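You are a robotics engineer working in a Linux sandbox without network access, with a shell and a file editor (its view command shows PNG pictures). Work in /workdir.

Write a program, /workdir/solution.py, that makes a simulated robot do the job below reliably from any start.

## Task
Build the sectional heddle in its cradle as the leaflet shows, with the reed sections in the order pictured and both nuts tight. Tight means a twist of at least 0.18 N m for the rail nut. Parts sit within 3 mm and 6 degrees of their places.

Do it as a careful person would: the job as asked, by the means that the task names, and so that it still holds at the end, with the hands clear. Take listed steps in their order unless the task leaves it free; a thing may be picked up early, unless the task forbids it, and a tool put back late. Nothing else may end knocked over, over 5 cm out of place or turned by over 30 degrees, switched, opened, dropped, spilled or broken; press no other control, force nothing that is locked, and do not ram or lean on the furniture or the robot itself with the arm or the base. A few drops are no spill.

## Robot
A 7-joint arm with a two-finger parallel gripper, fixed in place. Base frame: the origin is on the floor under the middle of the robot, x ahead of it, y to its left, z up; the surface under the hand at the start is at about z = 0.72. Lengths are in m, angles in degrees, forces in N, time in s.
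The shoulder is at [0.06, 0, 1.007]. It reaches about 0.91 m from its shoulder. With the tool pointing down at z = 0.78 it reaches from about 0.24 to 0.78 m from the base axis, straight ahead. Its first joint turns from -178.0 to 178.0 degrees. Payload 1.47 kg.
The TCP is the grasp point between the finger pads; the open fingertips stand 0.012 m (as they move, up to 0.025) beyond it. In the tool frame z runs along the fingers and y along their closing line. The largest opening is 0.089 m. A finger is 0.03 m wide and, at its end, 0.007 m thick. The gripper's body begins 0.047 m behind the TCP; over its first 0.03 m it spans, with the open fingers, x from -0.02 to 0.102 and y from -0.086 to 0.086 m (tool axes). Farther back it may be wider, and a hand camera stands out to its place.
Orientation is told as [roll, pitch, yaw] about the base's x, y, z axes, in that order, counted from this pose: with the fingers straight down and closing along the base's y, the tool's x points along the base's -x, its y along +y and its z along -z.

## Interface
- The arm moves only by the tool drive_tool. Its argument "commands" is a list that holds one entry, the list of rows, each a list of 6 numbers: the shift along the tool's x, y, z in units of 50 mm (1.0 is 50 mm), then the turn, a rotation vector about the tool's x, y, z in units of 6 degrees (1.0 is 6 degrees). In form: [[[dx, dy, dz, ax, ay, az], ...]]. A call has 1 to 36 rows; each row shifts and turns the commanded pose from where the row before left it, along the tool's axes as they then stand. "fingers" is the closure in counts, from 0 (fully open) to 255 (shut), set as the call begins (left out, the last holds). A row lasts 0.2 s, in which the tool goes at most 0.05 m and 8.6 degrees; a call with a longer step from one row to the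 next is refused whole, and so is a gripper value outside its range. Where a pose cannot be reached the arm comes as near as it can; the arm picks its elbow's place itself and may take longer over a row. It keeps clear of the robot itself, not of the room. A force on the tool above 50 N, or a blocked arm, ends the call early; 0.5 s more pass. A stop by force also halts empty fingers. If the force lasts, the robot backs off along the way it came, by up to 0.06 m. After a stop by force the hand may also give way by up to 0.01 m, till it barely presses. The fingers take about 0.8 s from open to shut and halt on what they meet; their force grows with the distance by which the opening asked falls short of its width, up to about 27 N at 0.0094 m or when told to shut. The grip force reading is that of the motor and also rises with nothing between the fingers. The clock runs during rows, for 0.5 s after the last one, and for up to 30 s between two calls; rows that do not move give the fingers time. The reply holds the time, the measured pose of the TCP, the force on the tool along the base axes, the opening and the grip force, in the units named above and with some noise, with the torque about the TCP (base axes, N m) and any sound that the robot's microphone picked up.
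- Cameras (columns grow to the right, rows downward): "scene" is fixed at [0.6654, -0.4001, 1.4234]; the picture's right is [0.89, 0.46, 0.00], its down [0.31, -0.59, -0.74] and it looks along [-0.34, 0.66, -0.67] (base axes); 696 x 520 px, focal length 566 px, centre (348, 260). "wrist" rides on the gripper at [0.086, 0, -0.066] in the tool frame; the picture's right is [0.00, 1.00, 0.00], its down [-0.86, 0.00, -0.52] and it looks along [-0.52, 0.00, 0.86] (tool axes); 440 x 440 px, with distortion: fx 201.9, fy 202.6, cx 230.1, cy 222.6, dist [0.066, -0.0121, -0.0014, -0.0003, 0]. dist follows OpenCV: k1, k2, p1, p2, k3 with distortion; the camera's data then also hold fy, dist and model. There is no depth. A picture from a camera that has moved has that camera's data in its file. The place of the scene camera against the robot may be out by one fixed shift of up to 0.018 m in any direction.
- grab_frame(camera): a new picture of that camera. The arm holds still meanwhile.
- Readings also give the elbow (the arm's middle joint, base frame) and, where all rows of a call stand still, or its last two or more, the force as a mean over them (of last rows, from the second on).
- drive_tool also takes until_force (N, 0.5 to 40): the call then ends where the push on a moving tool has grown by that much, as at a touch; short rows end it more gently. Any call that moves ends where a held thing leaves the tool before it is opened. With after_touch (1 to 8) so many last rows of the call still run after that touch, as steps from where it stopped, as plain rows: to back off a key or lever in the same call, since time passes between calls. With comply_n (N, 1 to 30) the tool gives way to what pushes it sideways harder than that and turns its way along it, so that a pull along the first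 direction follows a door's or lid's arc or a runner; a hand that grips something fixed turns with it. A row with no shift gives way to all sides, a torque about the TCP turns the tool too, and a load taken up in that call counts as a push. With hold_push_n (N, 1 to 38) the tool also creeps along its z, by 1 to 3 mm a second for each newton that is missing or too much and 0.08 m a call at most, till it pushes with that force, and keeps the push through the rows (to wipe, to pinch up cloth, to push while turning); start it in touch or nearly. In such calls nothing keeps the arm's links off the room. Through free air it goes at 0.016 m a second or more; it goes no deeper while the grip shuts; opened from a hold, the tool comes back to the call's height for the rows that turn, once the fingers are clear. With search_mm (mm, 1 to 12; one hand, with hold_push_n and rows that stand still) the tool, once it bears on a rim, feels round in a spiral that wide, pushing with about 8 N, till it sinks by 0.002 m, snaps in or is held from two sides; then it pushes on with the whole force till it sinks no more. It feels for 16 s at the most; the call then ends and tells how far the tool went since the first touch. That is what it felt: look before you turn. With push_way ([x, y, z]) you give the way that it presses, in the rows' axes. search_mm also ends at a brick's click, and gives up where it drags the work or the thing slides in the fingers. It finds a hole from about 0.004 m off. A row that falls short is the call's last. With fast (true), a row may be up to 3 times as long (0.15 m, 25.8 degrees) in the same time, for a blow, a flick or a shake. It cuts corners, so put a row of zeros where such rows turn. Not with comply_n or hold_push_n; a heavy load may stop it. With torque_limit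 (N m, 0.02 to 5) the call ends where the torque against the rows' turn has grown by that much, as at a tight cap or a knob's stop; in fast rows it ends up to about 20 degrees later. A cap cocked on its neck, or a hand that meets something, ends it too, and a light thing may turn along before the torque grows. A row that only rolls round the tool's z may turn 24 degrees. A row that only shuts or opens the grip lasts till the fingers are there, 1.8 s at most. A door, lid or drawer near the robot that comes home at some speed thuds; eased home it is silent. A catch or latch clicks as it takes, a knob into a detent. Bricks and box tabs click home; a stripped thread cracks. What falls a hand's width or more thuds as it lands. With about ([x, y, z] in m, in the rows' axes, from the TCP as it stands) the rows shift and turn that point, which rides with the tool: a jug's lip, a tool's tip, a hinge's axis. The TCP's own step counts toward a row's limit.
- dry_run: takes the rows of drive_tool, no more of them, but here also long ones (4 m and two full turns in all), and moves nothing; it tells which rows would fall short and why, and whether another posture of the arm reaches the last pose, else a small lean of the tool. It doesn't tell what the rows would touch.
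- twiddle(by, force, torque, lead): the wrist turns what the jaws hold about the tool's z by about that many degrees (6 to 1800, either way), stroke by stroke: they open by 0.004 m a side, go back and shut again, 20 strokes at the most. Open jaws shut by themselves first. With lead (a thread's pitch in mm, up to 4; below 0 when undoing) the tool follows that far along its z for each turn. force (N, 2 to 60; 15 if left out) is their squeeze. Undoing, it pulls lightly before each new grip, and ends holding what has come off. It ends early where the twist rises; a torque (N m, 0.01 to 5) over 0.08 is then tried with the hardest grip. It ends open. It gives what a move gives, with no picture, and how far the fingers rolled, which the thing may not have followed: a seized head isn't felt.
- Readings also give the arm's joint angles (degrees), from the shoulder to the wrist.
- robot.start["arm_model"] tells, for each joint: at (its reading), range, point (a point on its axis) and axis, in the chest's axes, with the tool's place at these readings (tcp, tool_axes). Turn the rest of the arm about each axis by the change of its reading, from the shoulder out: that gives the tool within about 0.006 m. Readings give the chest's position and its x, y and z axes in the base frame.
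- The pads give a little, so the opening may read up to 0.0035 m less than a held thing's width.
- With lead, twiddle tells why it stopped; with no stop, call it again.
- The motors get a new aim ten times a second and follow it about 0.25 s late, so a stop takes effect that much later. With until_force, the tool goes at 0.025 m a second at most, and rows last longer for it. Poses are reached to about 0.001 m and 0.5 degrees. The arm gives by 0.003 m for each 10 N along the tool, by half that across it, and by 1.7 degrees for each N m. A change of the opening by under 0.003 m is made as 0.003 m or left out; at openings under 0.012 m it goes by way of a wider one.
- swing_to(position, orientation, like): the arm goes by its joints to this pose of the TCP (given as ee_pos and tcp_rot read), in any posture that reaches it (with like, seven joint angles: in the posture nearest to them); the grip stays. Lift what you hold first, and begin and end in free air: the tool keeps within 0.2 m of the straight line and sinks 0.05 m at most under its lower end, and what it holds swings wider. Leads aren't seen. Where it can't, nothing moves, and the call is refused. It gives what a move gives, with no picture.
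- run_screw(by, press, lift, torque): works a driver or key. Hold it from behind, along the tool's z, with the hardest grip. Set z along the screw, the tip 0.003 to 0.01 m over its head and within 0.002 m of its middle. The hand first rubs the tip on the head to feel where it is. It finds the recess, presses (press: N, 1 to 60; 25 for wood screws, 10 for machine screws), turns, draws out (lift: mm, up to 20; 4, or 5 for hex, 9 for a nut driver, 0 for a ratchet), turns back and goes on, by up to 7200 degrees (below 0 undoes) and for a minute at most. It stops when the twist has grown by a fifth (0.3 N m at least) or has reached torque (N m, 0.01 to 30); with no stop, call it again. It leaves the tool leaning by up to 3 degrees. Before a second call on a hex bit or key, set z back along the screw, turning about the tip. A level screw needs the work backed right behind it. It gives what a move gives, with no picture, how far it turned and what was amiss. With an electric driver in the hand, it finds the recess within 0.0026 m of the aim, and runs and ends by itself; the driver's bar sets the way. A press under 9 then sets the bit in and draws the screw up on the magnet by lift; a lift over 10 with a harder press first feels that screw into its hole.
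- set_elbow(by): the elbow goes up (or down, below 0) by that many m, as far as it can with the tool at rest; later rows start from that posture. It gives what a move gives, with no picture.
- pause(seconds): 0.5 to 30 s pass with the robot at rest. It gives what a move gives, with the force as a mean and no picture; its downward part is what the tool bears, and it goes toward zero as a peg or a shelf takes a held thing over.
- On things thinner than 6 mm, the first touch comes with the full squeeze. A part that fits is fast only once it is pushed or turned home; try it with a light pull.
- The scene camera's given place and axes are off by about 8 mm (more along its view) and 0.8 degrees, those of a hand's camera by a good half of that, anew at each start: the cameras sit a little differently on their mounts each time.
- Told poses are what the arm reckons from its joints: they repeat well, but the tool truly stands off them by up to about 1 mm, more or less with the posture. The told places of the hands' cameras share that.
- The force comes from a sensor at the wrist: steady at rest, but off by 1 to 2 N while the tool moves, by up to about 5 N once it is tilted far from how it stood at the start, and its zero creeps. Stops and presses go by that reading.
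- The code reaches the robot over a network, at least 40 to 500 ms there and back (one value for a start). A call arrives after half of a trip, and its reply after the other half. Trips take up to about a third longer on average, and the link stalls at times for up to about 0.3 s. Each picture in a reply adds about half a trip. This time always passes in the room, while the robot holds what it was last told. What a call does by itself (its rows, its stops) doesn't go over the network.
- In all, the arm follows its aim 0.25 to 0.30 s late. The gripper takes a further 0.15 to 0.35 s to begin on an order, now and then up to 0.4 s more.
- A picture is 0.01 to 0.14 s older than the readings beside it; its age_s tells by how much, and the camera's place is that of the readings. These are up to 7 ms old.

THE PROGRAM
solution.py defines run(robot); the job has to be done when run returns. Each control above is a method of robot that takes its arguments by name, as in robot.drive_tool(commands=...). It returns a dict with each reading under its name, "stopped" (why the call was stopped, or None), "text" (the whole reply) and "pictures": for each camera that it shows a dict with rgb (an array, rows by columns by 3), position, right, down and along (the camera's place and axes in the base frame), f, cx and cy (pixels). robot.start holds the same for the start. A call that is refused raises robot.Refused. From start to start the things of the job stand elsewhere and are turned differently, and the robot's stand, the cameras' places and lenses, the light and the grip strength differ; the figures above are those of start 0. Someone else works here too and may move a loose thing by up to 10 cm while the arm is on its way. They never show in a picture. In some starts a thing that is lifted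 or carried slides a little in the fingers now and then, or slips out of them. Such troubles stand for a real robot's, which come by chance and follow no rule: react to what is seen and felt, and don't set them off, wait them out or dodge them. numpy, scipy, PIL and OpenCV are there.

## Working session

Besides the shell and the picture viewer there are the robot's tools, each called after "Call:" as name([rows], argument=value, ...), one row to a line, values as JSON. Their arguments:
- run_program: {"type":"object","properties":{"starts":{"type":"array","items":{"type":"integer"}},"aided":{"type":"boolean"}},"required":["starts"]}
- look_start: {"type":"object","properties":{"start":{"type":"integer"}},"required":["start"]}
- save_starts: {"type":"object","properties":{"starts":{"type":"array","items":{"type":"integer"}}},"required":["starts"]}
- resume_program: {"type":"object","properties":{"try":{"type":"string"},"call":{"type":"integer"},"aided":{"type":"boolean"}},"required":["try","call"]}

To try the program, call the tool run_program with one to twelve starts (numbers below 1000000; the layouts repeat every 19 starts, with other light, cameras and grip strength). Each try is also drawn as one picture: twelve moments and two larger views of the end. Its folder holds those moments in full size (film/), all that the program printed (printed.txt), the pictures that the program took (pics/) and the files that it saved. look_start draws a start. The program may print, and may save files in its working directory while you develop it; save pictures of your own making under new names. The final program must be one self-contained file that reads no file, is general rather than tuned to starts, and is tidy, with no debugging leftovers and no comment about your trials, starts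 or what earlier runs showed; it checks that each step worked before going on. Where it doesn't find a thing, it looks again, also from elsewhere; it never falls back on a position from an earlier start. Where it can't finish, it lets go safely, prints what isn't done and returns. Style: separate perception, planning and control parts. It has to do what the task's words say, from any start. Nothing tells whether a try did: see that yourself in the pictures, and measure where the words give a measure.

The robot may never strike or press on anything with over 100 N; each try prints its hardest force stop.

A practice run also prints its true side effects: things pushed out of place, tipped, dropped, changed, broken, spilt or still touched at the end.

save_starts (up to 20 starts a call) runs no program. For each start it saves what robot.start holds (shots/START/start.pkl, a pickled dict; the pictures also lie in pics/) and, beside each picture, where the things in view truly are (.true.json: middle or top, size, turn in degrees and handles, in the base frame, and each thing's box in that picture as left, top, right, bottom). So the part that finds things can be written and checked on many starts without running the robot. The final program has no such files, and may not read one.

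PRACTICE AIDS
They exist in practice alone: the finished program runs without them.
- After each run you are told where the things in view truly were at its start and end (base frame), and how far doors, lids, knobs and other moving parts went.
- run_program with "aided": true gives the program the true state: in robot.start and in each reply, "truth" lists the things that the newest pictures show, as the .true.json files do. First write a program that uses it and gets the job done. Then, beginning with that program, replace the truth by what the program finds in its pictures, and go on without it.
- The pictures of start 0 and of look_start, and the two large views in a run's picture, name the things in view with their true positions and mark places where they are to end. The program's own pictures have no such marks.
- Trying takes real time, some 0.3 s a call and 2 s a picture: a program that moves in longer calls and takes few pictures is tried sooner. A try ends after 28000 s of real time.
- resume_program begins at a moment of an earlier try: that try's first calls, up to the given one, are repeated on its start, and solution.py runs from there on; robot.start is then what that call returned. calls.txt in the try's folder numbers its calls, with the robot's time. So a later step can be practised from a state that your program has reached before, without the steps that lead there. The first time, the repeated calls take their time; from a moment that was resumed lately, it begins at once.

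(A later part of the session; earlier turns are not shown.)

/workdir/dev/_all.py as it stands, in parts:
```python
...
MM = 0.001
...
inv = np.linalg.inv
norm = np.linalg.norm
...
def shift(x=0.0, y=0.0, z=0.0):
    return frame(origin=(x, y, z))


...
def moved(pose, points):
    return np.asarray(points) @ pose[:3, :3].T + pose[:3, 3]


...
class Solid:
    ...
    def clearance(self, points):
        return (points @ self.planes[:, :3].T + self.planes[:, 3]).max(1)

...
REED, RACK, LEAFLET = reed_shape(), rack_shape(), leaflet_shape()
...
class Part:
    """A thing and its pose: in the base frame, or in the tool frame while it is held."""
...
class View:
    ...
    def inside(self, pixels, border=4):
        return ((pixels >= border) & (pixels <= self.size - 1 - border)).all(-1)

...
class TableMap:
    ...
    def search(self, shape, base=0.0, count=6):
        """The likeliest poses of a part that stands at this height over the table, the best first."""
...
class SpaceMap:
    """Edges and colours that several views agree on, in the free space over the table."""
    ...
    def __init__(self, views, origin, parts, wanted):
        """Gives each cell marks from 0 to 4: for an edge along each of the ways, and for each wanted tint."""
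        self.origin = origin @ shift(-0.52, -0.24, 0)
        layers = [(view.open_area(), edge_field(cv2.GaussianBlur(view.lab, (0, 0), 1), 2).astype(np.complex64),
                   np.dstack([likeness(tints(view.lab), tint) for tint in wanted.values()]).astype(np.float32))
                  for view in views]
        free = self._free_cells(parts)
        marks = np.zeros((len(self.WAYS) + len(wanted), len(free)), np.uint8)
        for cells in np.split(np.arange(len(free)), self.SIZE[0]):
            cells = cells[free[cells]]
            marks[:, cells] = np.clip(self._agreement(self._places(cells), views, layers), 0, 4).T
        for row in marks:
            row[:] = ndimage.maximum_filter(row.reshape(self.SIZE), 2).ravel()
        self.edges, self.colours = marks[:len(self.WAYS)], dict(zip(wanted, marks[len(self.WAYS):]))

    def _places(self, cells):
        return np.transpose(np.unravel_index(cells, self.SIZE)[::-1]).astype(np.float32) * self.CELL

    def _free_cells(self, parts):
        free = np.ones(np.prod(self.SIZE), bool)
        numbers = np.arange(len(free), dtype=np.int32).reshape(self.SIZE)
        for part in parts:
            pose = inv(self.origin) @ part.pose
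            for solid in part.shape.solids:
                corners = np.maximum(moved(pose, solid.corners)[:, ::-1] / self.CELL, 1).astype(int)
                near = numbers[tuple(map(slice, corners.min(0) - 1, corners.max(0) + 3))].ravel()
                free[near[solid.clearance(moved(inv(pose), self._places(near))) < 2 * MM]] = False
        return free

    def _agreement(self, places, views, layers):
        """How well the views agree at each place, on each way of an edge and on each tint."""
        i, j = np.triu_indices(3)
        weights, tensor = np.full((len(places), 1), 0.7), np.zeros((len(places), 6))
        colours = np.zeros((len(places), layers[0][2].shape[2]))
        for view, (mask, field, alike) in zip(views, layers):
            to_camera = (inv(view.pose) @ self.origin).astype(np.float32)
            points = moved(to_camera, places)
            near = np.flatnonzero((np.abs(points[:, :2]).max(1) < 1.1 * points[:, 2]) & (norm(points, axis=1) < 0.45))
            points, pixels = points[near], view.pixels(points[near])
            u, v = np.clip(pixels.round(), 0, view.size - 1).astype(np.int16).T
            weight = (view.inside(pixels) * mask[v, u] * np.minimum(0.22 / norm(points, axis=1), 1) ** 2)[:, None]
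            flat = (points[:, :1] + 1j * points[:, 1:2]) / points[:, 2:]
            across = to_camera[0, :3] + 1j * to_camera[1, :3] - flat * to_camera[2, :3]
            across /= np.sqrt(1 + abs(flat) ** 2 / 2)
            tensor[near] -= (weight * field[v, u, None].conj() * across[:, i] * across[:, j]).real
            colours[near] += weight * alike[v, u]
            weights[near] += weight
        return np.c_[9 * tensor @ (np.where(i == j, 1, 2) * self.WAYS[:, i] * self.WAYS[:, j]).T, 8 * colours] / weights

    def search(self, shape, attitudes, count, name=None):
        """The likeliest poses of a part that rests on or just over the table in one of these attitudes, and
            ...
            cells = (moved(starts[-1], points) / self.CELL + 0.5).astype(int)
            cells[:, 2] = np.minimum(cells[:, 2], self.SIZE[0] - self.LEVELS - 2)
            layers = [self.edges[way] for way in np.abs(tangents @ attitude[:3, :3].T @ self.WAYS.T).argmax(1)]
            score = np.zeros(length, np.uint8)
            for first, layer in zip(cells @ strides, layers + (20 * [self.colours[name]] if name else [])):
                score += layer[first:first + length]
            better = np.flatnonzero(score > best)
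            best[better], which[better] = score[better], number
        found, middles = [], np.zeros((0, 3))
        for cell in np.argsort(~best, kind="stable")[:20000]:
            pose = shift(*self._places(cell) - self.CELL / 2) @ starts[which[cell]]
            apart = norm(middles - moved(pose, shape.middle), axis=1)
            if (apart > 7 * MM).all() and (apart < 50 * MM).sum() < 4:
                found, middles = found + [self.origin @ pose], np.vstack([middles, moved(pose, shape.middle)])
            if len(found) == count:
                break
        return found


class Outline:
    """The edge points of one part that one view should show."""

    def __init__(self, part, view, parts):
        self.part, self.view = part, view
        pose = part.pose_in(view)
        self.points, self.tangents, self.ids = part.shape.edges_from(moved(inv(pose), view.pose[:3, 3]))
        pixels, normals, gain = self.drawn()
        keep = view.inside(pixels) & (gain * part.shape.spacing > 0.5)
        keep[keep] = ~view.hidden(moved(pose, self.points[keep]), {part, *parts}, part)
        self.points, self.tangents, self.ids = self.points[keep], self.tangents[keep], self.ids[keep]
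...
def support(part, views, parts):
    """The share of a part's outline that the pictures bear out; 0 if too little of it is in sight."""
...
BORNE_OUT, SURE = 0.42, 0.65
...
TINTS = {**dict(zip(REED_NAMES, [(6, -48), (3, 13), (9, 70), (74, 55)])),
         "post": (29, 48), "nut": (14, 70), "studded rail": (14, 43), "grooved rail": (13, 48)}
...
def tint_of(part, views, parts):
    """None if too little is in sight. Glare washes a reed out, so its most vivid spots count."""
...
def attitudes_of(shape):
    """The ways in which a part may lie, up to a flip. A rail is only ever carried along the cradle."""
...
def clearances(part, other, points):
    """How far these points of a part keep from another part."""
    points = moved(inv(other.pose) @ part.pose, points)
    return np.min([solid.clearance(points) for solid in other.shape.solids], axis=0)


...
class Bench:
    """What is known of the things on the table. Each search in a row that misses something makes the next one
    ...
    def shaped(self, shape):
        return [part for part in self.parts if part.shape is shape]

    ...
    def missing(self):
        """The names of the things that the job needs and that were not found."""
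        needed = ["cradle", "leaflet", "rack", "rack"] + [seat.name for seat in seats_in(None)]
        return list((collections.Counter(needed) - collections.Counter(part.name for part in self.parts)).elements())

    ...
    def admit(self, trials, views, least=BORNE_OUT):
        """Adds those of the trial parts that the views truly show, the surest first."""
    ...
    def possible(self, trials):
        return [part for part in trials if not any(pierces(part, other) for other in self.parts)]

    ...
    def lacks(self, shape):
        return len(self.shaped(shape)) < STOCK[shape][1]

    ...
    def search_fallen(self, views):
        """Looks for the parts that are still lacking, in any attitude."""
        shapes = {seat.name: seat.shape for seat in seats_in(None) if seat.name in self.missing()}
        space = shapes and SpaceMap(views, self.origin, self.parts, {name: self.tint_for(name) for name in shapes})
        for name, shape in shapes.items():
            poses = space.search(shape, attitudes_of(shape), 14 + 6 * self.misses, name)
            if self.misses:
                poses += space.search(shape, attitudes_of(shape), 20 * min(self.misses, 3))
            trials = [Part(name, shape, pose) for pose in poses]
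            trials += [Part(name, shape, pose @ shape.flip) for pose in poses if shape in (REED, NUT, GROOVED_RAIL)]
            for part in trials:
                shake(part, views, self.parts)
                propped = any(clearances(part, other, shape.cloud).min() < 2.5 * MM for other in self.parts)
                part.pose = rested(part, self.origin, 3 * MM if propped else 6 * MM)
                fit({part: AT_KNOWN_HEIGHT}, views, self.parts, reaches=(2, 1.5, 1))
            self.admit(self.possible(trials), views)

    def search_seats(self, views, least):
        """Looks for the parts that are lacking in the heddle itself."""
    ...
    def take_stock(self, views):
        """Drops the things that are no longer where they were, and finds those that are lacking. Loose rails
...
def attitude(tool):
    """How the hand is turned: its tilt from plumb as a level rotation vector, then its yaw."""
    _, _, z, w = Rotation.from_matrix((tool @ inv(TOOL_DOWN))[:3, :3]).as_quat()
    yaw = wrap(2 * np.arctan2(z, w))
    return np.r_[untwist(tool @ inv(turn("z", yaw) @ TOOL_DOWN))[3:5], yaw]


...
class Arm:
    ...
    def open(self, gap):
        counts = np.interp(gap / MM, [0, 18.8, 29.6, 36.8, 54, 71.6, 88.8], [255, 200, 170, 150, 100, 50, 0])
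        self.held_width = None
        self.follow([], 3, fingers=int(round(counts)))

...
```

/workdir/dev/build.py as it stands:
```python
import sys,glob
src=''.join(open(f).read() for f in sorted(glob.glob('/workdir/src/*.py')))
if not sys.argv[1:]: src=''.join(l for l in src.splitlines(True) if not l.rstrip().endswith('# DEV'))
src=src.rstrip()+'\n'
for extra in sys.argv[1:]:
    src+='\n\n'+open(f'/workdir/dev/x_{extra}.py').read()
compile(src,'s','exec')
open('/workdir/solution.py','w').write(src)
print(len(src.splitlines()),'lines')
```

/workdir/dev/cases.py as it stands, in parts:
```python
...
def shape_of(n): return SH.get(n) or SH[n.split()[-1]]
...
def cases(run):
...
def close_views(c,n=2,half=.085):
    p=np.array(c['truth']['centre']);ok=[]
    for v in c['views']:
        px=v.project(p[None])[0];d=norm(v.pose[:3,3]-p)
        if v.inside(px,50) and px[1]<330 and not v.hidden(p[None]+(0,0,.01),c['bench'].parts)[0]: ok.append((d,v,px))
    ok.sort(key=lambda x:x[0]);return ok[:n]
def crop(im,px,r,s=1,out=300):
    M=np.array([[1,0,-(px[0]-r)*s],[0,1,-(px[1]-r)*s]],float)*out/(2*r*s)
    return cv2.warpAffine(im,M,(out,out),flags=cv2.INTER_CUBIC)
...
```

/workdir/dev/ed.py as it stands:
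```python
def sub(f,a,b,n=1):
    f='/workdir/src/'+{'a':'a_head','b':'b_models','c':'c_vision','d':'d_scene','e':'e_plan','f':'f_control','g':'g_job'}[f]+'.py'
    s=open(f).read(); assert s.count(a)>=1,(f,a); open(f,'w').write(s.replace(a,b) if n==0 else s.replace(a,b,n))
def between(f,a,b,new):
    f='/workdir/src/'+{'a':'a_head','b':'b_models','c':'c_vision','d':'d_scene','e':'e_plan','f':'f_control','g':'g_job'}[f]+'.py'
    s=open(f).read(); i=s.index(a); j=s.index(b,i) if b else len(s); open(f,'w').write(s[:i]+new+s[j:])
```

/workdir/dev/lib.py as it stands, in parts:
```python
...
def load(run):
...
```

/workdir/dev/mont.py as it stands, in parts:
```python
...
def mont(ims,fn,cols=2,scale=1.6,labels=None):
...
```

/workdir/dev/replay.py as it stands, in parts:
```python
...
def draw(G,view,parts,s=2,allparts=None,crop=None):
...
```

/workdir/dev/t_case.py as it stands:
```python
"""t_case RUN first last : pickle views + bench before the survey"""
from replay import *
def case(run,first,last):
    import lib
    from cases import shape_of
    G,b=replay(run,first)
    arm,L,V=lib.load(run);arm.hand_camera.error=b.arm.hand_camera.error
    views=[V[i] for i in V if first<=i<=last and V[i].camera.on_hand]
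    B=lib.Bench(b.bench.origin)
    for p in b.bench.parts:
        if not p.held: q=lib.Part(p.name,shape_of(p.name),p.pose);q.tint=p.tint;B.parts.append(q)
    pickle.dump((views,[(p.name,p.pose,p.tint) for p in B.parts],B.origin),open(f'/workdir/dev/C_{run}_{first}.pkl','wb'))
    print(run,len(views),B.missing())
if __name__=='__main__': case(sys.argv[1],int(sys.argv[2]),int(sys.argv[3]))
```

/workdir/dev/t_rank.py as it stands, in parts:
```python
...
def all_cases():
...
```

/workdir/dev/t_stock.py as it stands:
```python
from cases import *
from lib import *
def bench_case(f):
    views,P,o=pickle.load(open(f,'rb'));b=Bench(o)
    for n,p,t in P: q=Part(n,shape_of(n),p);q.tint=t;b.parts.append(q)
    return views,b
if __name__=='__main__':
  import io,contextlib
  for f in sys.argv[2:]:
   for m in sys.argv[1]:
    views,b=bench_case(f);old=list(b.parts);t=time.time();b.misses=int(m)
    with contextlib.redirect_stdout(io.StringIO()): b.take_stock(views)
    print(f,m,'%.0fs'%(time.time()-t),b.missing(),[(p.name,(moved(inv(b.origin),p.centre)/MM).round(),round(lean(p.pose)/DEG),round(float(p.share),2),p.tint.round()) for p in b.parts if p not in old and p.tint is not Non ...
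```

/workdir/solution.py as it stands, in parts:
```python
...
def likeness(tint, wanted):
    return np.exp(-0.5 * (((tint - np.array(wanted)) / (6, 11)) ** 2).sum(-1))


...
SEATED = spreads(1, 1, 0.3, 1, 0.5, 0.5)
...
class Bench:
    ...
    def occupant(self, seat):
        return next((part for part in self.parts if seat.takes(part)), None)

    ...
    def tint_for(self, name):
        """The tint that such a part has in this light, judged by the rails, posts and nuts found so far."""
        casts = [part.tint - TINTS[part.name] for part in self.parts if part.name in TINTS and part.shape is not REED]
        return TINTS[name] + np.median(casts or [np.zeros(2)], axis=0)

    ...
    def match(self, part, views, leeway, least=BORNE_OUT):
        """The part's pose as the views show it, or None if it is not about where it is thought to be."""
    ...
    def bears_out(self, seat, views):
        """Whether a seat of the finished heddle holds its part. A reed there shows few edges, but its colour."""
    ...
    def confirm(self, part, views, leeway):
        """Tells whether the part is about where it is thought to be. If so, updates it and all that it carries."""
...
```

```bash
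cd /workdir/dev && python3 - <<'E'
from ed import *
sub('c','''        free = self._free_cells(parts)
        marks = np.zeros((len(self.WAYS) + len(wanted), len(free)), np.uint8)
        for cells in np.split(np.arange(len(free)), self.SIZE[0]):
            cells = cells[free[cells]]
''','''        self.room = self._room(parts)
        marks = np.zeros((len(self.WAYS) + len(wanted), len(self.room)), np.uint8)
        for cells in np.split(np.arange(len(self.room)), self.SIZE[0]):
            cells = cells[self.room[cells] > 2 * MM]
''')
between('c','    def _free_cells(self, parts):','    def _agreement(','''    def _room(self, parts):
        """How far each cell is from the parts, where it is near one; below 0 inside."""
        room = np.ones(np.prod(self.SIZE), np.float32)
        numbers = np.arange(len(room), dtype=np.int32).reshape(self.SIZE)
        for part in parts:
            pose = inv(self.origin) @ part.pose
            for solid in part.shape.solids:
                corners = np.maximum(moved(pose, solid.corners)[:, ::-1] / self.CELL, 3).astype(int)
                near = numbers[tuple(map(slice, corners.min(0) - 3, corners.max(0) + 4))].ravel()
                room[near] = np.minimum(room[near], solid.clearance(moved(inv(pose), self._places(near))))
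        return room

    def bears(self, shape, pose, slack):
        """Whether a part could rest there: it is not sunk in other things, and its middle is over what it touches."""
        pose = inv(self.origin) @ pose
        points = moved(pose, shape.cloud)
        room = self.room[np.ravel_multi_index((points[:, ::-1].T / self.CELL).round().astype(int), self.SIZE, "clip")]
        touching = points[np.minimum(room, points[:, 2]) < slack, :2].astype(np.float32)
        return (len(touching) and (room < -slack).mean() < 0.05
                and cv2.pointPolygonTest(cv2.convexHull(touching), moved(pose, shape.middle)[:2], True) > -slack)

''')
between('c','''        found, middles = [], np.zeros((0, 3))''','''

class Outline''','''        found, middles = [], np.zeros((0, 3))
        for cell in np.argsort(~best, kind="stable")[:20000]:
            pose = self.origin @ shift(*self._places(cell) - self.CELL / 2) @ starts[which[cell]]
            apart = norm(middles - moved(pose, shape.middle), axis=1)
            if (apart > 7 * MM).all() and (apart < 50 * MM).sum() < 4 and self.bears(shape, pose, 6 * MM):
                found, middles = found + [pose], np.vstack([middles, moved(pose, shape.middle)])
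            if len(found) == count:
                break
        return found
''')
sub('d','''            self.admit(self.possible(trials), views)

    def search_seats''','''            self.admit(self.possible(part for part in trials if space.bears(shape, part.pose, 5 * MM)), views)

    def search_seats''')
E
cat > t_rank3.py <<'E'
from t_rank import *
lo,hi=int(sys.argv[1]),int(sys.argv[2])
def true_pose(tag,b):
    if tag[0]=='C': return None
    run,k=tag.split('.');pose,d=pickle.load(open(f'/workdir/dev/P_{run}_{k}.pkl','rb'));return pose if d<6 else None
for i,(tag,views,b,name,true) in enumerate(all_cases()):
    if not lo<=i<hi: continue
    shape=shape_of(name);t0=time.time();space=SpaceMap(views,b.origin,b.parts,{name:TINTS[name]});r=[]
    for nm in name,None:
        P=space.search(shape,attitudes_of(shape),60,nm);d=[norm(moved(p,shape.middle)-true) for p in P]
        r.append(next((k for k,x in enumerate(d) if x<.007),None))
    T=true_pose(tag,b)
    print(tag[-12:],name,(moved(inv(b.origin),true)/MM).round(),'both, edges',r,'bears',[bool(space.bears(shape,T,s*MM)) for s in (2,3,4,5)] if T is not None else None,'%.0fs'%(time.time()-t0),flush=True)
E
export OMP_NUM_THREADS=1; (timeout 560 python3 t_rank3.py 0 11 > /tmp/a.txt 2>&1 &); timeout 560 python3 t_rank3.py 11 40 2>&1 | tail -20; cat /tmp/a.txt
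```

```text
013_start5.1 yellow reed [-165.  -45.   14.] both, edges [1, 1] bears [True, True, True, True] 20s
013_start5.2 blue reed [-172.   81.    9.] both, edges [0, 0] bears [True, True, True, True] 19s
013_start5.3 post [-226.   78.    9.] both, edges [0, 10] bears [True, True, True, True] 7s
013_start5.5 nut [ 15. -96.  12.] both, edges [9, 10] bears [True, True, True, True] 6s
013_start8.0 yellow reed [137. -72.  15.] both, edges [0, 0] bears [True, True, True, True] 21s
013_start8.1 yellow reed [-190.  -51.   36.] both, edges [6, None] bears [False, False, False, False] 21s
013_start8.3 post [-220.  -10.   22.] both, edges [0, 4] bears [False, False, True, True] 8s
art68_92.pkl white reed [258.  53.  41.] both, edges [None, 41] bears None 21s
rt68_122.pkl white reed [258.  53.  41.] both, edges [None, 27] bears None 19s
013_start0.0 blue reed [ 85. -72.   4.] both, edges [0, 0] bears [True, True, True, True] 20s
013_start0.1 white reed [24. 61.  9.] both, edges [0, 2] bears [True, True, True, True] 20s
013_start0.3 post [-295.  -36.   27.] both, edges [0, 0] bears [True, True, True, True] 8s
```

```bash
cd /workdir/dev && cat /tmp/a.txt; cat > t_x.py <<'E'
from t_rank import *
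ims=[]
C=cases('013_start8')
for k in 1,3:
    c=C[k];pose,d=pickle.load(open(f'/workdir/dev/P_013_start8_{k}.pkl','rb'));b=c['bench'];p=Part(c['name'],shape_of(c['name']),pose)
    print(c['truth'],d,(inv(b.origin)@pose)[:3],moved(inv(b.origin)@pose,p.shape.cloud)[:,2].min(),[(o.name,round(clearances(p,o,p.shape.cloud).min()/MM,1)) for o in b.parts if clearances(p,o,p.shape.cloud).min()<.02])
    for d,v,px in close_views(c,3): ims.append(crop(draw(v,[p]+b.parts,3),px,.085*202/d,3,500))
mont(ims,'/workdir/v/v.png',3,1)
E
python3 t_x.py
```

```text
art68_92.pkl white reed [258.  53.  41.] both, edges [None, 41] bears None 21s
rt68_122.pkl white reed [258.  53.  41.] both, edges [None, 27] bears None 19s
013_start0.0 blue reed [ 85. -72.   4.] both, edges [0, 0] bears [True, True, True, True] 20s
013_start0.1 white reed [24. 61.  9.] both, edges [0, 2] bears [True, True, True, True] 20s
013_start0.3 post [-295.  -36.   27.] both, edges [0, 0] bears [True, True, True, True] 8s
013_start3.0 blue reed [ 83. -49.  10.] both, edges [0, 0] bears [True, True, True, True] 21s
{'name': 'yellow reed section', 'centre': [0.407, 0.109, 0.75], 'size': [0.044, 0.008, 0.104], 'yaw': -98.0, 'tilt': 77, 'foot_top_z': [0.717, 0.783]} 1.786128743898431 [[-0.42  0.17  0.89 -0.24]
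 [ 0.07  0.99 -0.16 -0.04]
 [-0.9  -0.01 -0.43  0.06]] -0.006359442695613504 [('cradle', np.float64(13.6)), ('red reed', np.float64(9.8)), ('rack', np.float64(10.4))]
{'name': 'end post', 'centre': [0.45, 0.14, 0.742], 'size': [0.018, 0.018, 0.078], 'yaw': -177.0, 'tilt': 69, 'foot_top_z': [0.718, 0.766]} 0.6390999113417545 [[-0.36  0.09 -0.93 -0.18]
 [-0.05 -1.   -0.08 -0.01]
 [-0.93  0.01  0.36  0.01]] 0.00012554510842756675 [('cradle', np.float64(1.0)), ('studded rail', np.float64(11.4)), ('rack', np.float64(1.7))]
```

View /workdir/v/v.png

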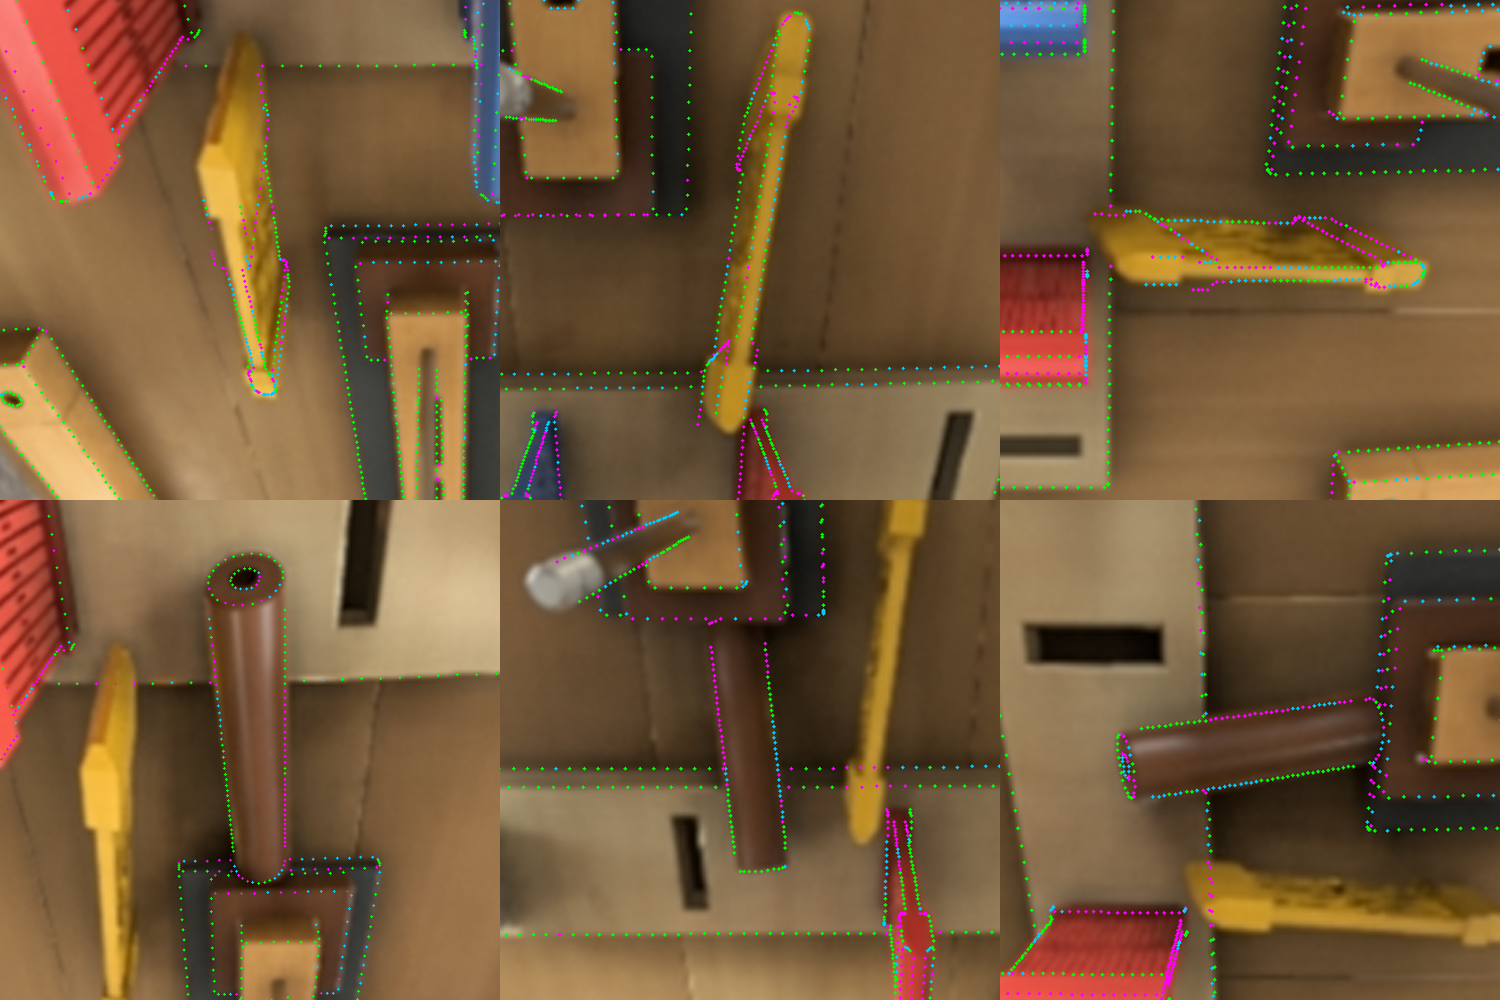

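```bash
cd /workdir/dev && pkill -f t_rank3; free -m | head -2; python3 - <<'E'
from ed import *
sub('c',''' and self.bears(shape, pose, 6 * MM):''',':')
sub('c','''    def bears(self, shape, pose, slack):
        """Whether a part could rest there: it is not sunk in other things, and its middle is over what it touches."""
        pose = inv(self.origin) @ pose
        points = moved(pose, shape.cloud)
''','''    def bears(self, part, slack=5 * MM):
        """Whether a part could rest as it is: its middle must be over what it touches."""
        points, middle = moved(inv(self.origin) @ part.pose, part.shape.cloud), moved(inv(self.origin), part.centre)
''')
sub('c','''        return (len(touching) and (room < -slack).mean() < 0.05
                and cv2.pointPolygonTest(cv2.convexHull(touching), moved(pose, shape.middle)[:2], True) > -slack)
''','''        return len(touching) > 0 and cv2.pointPolygonTest(cv2.convexHull(touching), middle[:2], True) > -slack
''')
sub('d','self.possible(part for part in trials if space.bears(shape, part.pose, 5 * MM))','self.possible(filter(space.bears, trials))')
sub('d','''            poses = space.search(shape, attitudes_of(shape), 14 + 6 * self.misses, name)
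            if self.misses:
                poses += space.search(shape, attitudes_of(shape), 20 * min(self.misses, 3))
''','''            poses = space.search(shape, attitudes_of(shape), 14 + 6 * self.misses, name)
            if self.misses:
                poses += space.search(shape, attitudes_of(shape), 25 * min(self.misses, 3))
''')
E
cat > t_x.py <<'E'
from t_stock import *
import io,contextlib
views,b=bench_case(sys.argv[1]);b.misses=2
adm=Bench.admit
def admit(self,trials,views,least=BORNE_OUT):
    trials=list(trials)
    for p in trials:
        s=support(p,views,self.parts)
        if s>.4 and 'reed' in p.name: print(p.name,(moved(inv(b.origin),p.centre)/MM).round(),round(s,2),tint_of(p,views,self.parts),self.lacks(p.shape),file=sys.stderr)
    adm(self,trials,views,least)
Bench.admit=admit
with contextlib.redirect_stdout(io.StringIO()): b.take_stock(views)
print(b.missing(),[(p.name,(moved(inv(b.origin),p.centre)/MM).round()) for p in b.shaped(REED)])
E
export OMP_NUM_THREADS=1; (python3 t_x.py C_036_start68_92.pkl > /tmp/a.txt 2>&1 &); python3 t_x.py C_036_start68_122.pkl; sleep 10; cat /tmp/a.txt
```

```text
               total        used        free      shared  buff/cache   available
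Mem:            3984         863        2596          13         774        3120
[] [('red reed', array([-265.,  -60.,   55.])), ('yellow reed', array([265., -60.,  55.])), ('red reed', array([265.,  15.,  54.])), ('white reed', array([-265.,   90.,   55.])), ('yellow reed', array([-265., -135.,   55.])), ('blue reed', array([-265.,   15.,   55.])), ('blue reed', array([115.,  -0.,  71.])), ('white reed', array([258.,  53.,  40.]))]
white reed [-260. -132.   56.] 0.49 [-4.01 47.17] True
white reed [-261. -132.   56.] 0.48 [-0.   49.46] True
white reed [-260. -132.   66.] 0.41 [14.25 75.32] True
['white reed'] [('red reed', array([-265.,  -60.,   55.])), ('yellow reed', array([265., -60.,  55.])), ('red reed', array([265.,  15.,  54.])), ('white reed', array([-265.,   90.,   55.])), ('yellow reed', array([-265., -135.,   55.])), ('blue reed', array([-265.,   15.,   55.])), ('blue reed', array([115.,  -0.,  71.]))]white reed [-265. -135.   58.] 0.49 [-9.15 46.28] True
white reed [-260. -128.   60.] 0.47 [ 0.12 50.25] True
white reed [258.  53.  40.] 0.64 [14.8  29.76] True
white reed [-264.   15.   71.] 0.48 [  8.78 -37.65] True
white reed [260.  52.  42.] 0.44 [13.75 29.02] True
```

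```bash
cd /workdir/dev && grep -A1 -n "Setback: the nut is not where" ../runs/036_start67/out.txt; sed -n 374p ../runs/036_start67/out.txt | cut -c1-1200; export OMP_NUM_THREADS=1; python3 t_case.py 036_start67 514 543 && (python3 t_stock.py 02 C_036_start67_514.pkl > /tmp/a.txt 2>&1 &) ; python3 t_stock.py 13 C_036_start67_514.pkl; cat /tmp/a.txt
```

```text
363:Setback: the nut is not where it was.
364-513
[('cradle', 0, 0, 0, 0.8), ('leaflet', 0, 144, 1, 0.0), ('rack', 266, -22, -1, 0.72), ('rack', -265, -22, 0, 0.61), ('red reed', 266, 15, 2, 0.66, 68, 55), ('red reed', -265, -60, 3, 0.53, 82, 61), ('studded rail', 0, 0, 8, 0.86), ('blue reed', 115, 0, 19, 0.58, 4, -48), ('white reed', 69, 0, 19, 0.65, 18, 29), ('yellow reed', 23, 0, 19, 0.69, 11, 66), ('yellow reed', -23, 0, 19, 0.61, 12, 78), ('white reed', -69, 0, 19, 0.57, 5, 22), ('blue reed', -115, 0, 19, 0.58, 5, -47), ('peg', -370, 30, 1, 0.0), ('post', -154, 0, 34, 0.83), ('peg', 371, 29, 0, 0.0), ('post', 154, 0, 34, 0.74), ('grooved rail', 1, 0, 112, 0.92), ('nut', 155, 1, 134, 0.84), ('nut', 10, 4, 41, 0.46)]
036_start67 12 ['nut']
C_036_start67_514.pkl 1 32s [] [('nut', array([10., 10., 41.]), 93, 0.46, array([21., 51.]))]
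C_036_start67_514.pkl 3 60s [] [('nut', array([ 262., -128.,   32.]), 125, 0.5, array([ 6., 32.]))]
C_036_start67_514.pkl 0 17s [] [('nut', array([10., 10., 41.]), 93, 0.46, array([21., 51.]))]
C_036_start67_514.pkl 2 47s [] [('nut', array([10., 10., 41.]), 93, 0.46, array([21., 51.]))]
```

```bash
cd /workdir && cat > dev/t_shares.py <<'E'
import glob,ast
for f in sorted(glob.glob('runs/01[5-9]_*/out.txt')+glob.glob('runs/0[23]*_*/out.txt')):
    prev=None;out=[]
    for l in open(f):
        if l.startswith('[('):
            try: S=ast.literal_eval(l)
            except Exception: continue
            if prev:
                for s in S:
                    if len(s)>4 and s[4] and s[0] not in('leaflet','peg') and not any(s[0]==p[0] and max(abs(a-b) for a,b in zip(s[1:4],p[1:4]))<6 for p in prev) and not(abs(s[2])<3 and s[3] in (7,8,9,18,19,20,33,34,35,111,112,113,133,134,135)): out.append(s[:5])
            prev=S
    if out: print(f[5:-8],str(out).replace(' ','')[:330])
E
python3 dev/t_shares.py
```

```text
015_start20 [('nut',-314,-89,0,0.52),('nut',-200,-80,-3,0.72)]
015_start22 [('nut',-392,47,0,0.73)]
015_start25 [('whitereed',-160,168,4,0.48),('whitereed',21,10,3,0.45)]
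015_start27 [('nut',121,-84,1,0.86)]
015_start30 [('bluereed',211,-62,7,0.68)]
015_start32 [('nut',-353,-6,-1,0.84),('nut',-153,1,136,0.84)]
019_start5 [('groovedrail',-31,-145,-1,0.97),('yellowreed',-159,169,2,0.51)]
020_start5 [('groovedrail',-30,-144,0,0.97),('yellowreed',60,-72,4,0.8)]
021_start20 [('nut',-313,-88,11,0.66)]
022_start30 [('groovedrail',10,-69,0,0.87),('groovedrail',10,-85,-1,0.93),('nut',-176,-110,-2,0.72),('nut',-175,-138,10,0.67),('nut',-162,-122,-2,0.87)]
023_start50 [('nut',-179,-100,0,0.95)]
023_start52 [('groovedrail',-10,-79,0,0.92)]
024_start0 [('groovedrail',-4,-142,0,0.97),('bluereed',22,-53,4,0.73),('whitereed',359,-88,4,0.68),('whitereed',412,-98,4,0.71)]
025_start0 [('groovedrail',-56,-152,0,0.97),('bluereed',23,-53,4,0.77),('post',-358,-144,78,0.87)]
026_start3 [('bluereed',135,-43,11,0.78),('groovedrail',30,-129,0,0.95),('whitereed',-111,1,45,0.73),('whitereed',266,-64,17,0.65),('redreed',265,15,3,0.69),('whitereed',264,-30,23,0.7),('whitereed',201,71,9,0.86)]
027_start2 [('nut',-359,-100,-2,0.71),('studdedrail',-37,53,11,0.63),('studdedrail',-48,53,1,0.86)]
028_start2 [('nut',-180,-84,-1,0.77),('studdedrail',-23,69,-1,0.86)]
029_start1 [('studdedrail',39,-121,-5,0.42),('groovedrail',-13,62,28,0.79),('groovedrail',39,-121,-1,0.95),('studdedrail',-13,55,11,0.63)]
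030_start5 [('nut',378,-61,13,0.44),('nut',-100,62,1,0.88)]
031_start8 [('studdedrail',-4,68,0,0.91)]
032_start1 [('studdedrail',-17,76,0,0.91)]
033_start7 [('whitereed',265,89,3,0.71),('whitereed',-265,90,5,0.66),('bluereed',-265,15,3,0.71),('studdedrail',23,75,0,0.88),('yellowreed',-265,-135,3,0.7)]
035_start59 [('nut',-360,-101,-2,0.89),('studdedrail',-21,53,0,0.9)]
035_start68 [('nut',-128,-66,0,0.8)]
035_start75 [('nut',389,-115,0,0.93),('groovedrail',0,-128,0,0.52)]
036_start58 [('groovedrail',5,-1,40,0.62),('groovedrail',5,-3,-3,0.48),('post',-94,4,13,0.53),('whitereed',117,150,46,0.44),('groovedrail',4,-1,38,0.51),('groovedrail',2,-3,-2,0.43),('post',171,-9,22,0.43),('whitereed',-125,151,25,0.42),('groovedrail',1,-3,-2,0.48),('post',-102,4,11,0.55),('whitereed',178,85,122,0.44),('groovedrail',-1,1,39
036_start67 [('nut',-344,-87,-1,0.86),('nut',-155,0,136,0.86),('nut',10,4,41,0.46),('nut',-38,5,44,0.43),('nut',-154,-1,148,0.41),('nut',7,4,47,0.52)]
036_start75 [('bluereed',116,-3,19,0.71),('post',155,-3,34,0.86),('nut',414,-51,0,0.91)]
```

```bash
cd /workdir/dev && python3 - <<'E'
from ed import *
sub('d','self.admit(self.possible(filter(space.bears, trials)), views)','self.admit(self.possible(filter(space.bears, trials)), views, max(0.59 - 0.035 * self.misses, BORNE_OUT))')
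sub('d','''        """Looks for the parts that are still lacking, in any attitude."""''','''        """Looks for the parts that are still lacking, in any attitude. Among so many trials some fit by chance,
        so a part has to show more clearly than one whose place is known."""''')
E
export OMP_NUM_THREADS=1; (python3 t_stock.py 02 C_036_start67_514.pkl > /tmp/a.txt 2>&1 &) ; python3 t_stock.py 13 C_036_start67_514.pkl; cat /tmp/a.txt; tail -22 ../runs/036_start75/out.txt | cut -c1-200
```

```text
C_036_start67_514.pkl 1 33s [] [('nut', array([-153.,   -1.,  140.]), 0, 0.37, array([17., 73.]))]
C_036_start67_514.pkl 3 64s [] [('nut', array([ 262., -128.,   32.]), 125, 0.5, array([ 6., 32.]))]
C_036_start67_514.pkl 0 17s ['nut'] []
C_036_start67_514.pkl 2 50s [] [('nut', array([-153.,   -1.,  140.]), 0, 0.37, array([17., 73.]))]
   shows nut 0.83 [-0.39  0.1   0.02 -0.6  -0.05  0.  ] 
   elbow [18.7, -17.9, 35.3, 145.2, 24.8, 45.7, 116.2] [0.004, 0.013, 1.2989] [0.2686, 0.3278, 0.9008]
   elbow [18.7, -17.9, 35.3, 145.2, 24.8, 45.7, 116.2] [0.004, 0.013, 1.2989] [0.2686, 0.3278, 0.9008] 1171.3
   elbow [46.4, 1.7, 35.7, 127.3, -13.8, 52.6, -79.4] [0.0731, 0.058, 1.299] [0.1553, 0.4397, 0.899]
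   elbow [46.4, 1.7, 35.7, 127.3, -13.8, 52.6, -79.4] [0.0731, 0.058, 1.299] [0.1553, 0.4397, 0.899] 1183.5
   shows studded rail 0.7 [-0.    0.68  0.1  -1.86 -0.29  0.47] 
   shows white reed 0.57 [-0.05  0.89  0.   -0.54 -0.07  0.05] 
   shows white reed 0.56 [-0.1   0.94 -0.05 -0.62 -0.08 -0.09] wide
   shows yellow reed 0.63 [ 0.34  1.09  0.01 -0.55  0.07  0.15] 
   shows yellow reed 0.62 [ 0.33  1.12  0.01 -0.55  0.07  0.17] wide
   shows yellow reed 0.63 [ 0.09  1.1  -0.02 -0.37  0.03  0.05] 
   shows yellow reed 0.66 [-0.44  0.76  0.02 -0.28  0.03  0.04] wide
   shows white reed 0.58 [0.25 0.19 0.06 0.15 0.03 0.05] 
   shows white reed 0.56 [-0.27  0.34 -0.01 -0.05 -0.06  0.07] wide
   shows blue reed 0.59 [ 0.17  0.17 -0.   -0.03  0.03  0.03] 
   shows blue reed 0.61 [ 0.15  0.21 -0.12 -0.1   0.07  0.04] wide
   shows post 1.0 [ 0.28 -0.56 -0.    0.36  0.11  0.  ] 
   shows post 1.0 [ 0.95  0.69  0.   -0.47 -0.09 -0.  ] 
   shows grooved rail 0.93 [ 0.01  0.69  0.07  0.05 -0.15 -0.01] 
   shows nut 0.94 [-0.88  0.76  0.13  0.28 -0.11  0.  ] 
   shows nut 0.74 [-0.28  0.7   0.26  0.54  0.19 -0.  ] 
Fitted, but not borne out at the end: blue reed.
```

```bash
cd /workdir/dev && python3 - <<'E'
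from ed import *
between('d','    def bears_out(self, seat, views):','    def confirm(','''    def bears_out(self, seat, views):
        """Whether a seat of the finished heddle holds its part. One that shows few edges must show its colour."""
        part = self.occupant(seat)
        tint = tint_of(part, views, self.parts)
        coloured = tint is not None and likeness(tint, self.tint_for(seat.name)) > 0.1
        return self.match(part, views, SEATED, BORNE_OUT / 2 if coloured else BORNE_OUT) is not None

''')
E
cd .. && python3 dev/build.py rec && python3 -m pyflakes solution.py 2>/dev/null | head
```

```text
2412 lines
```

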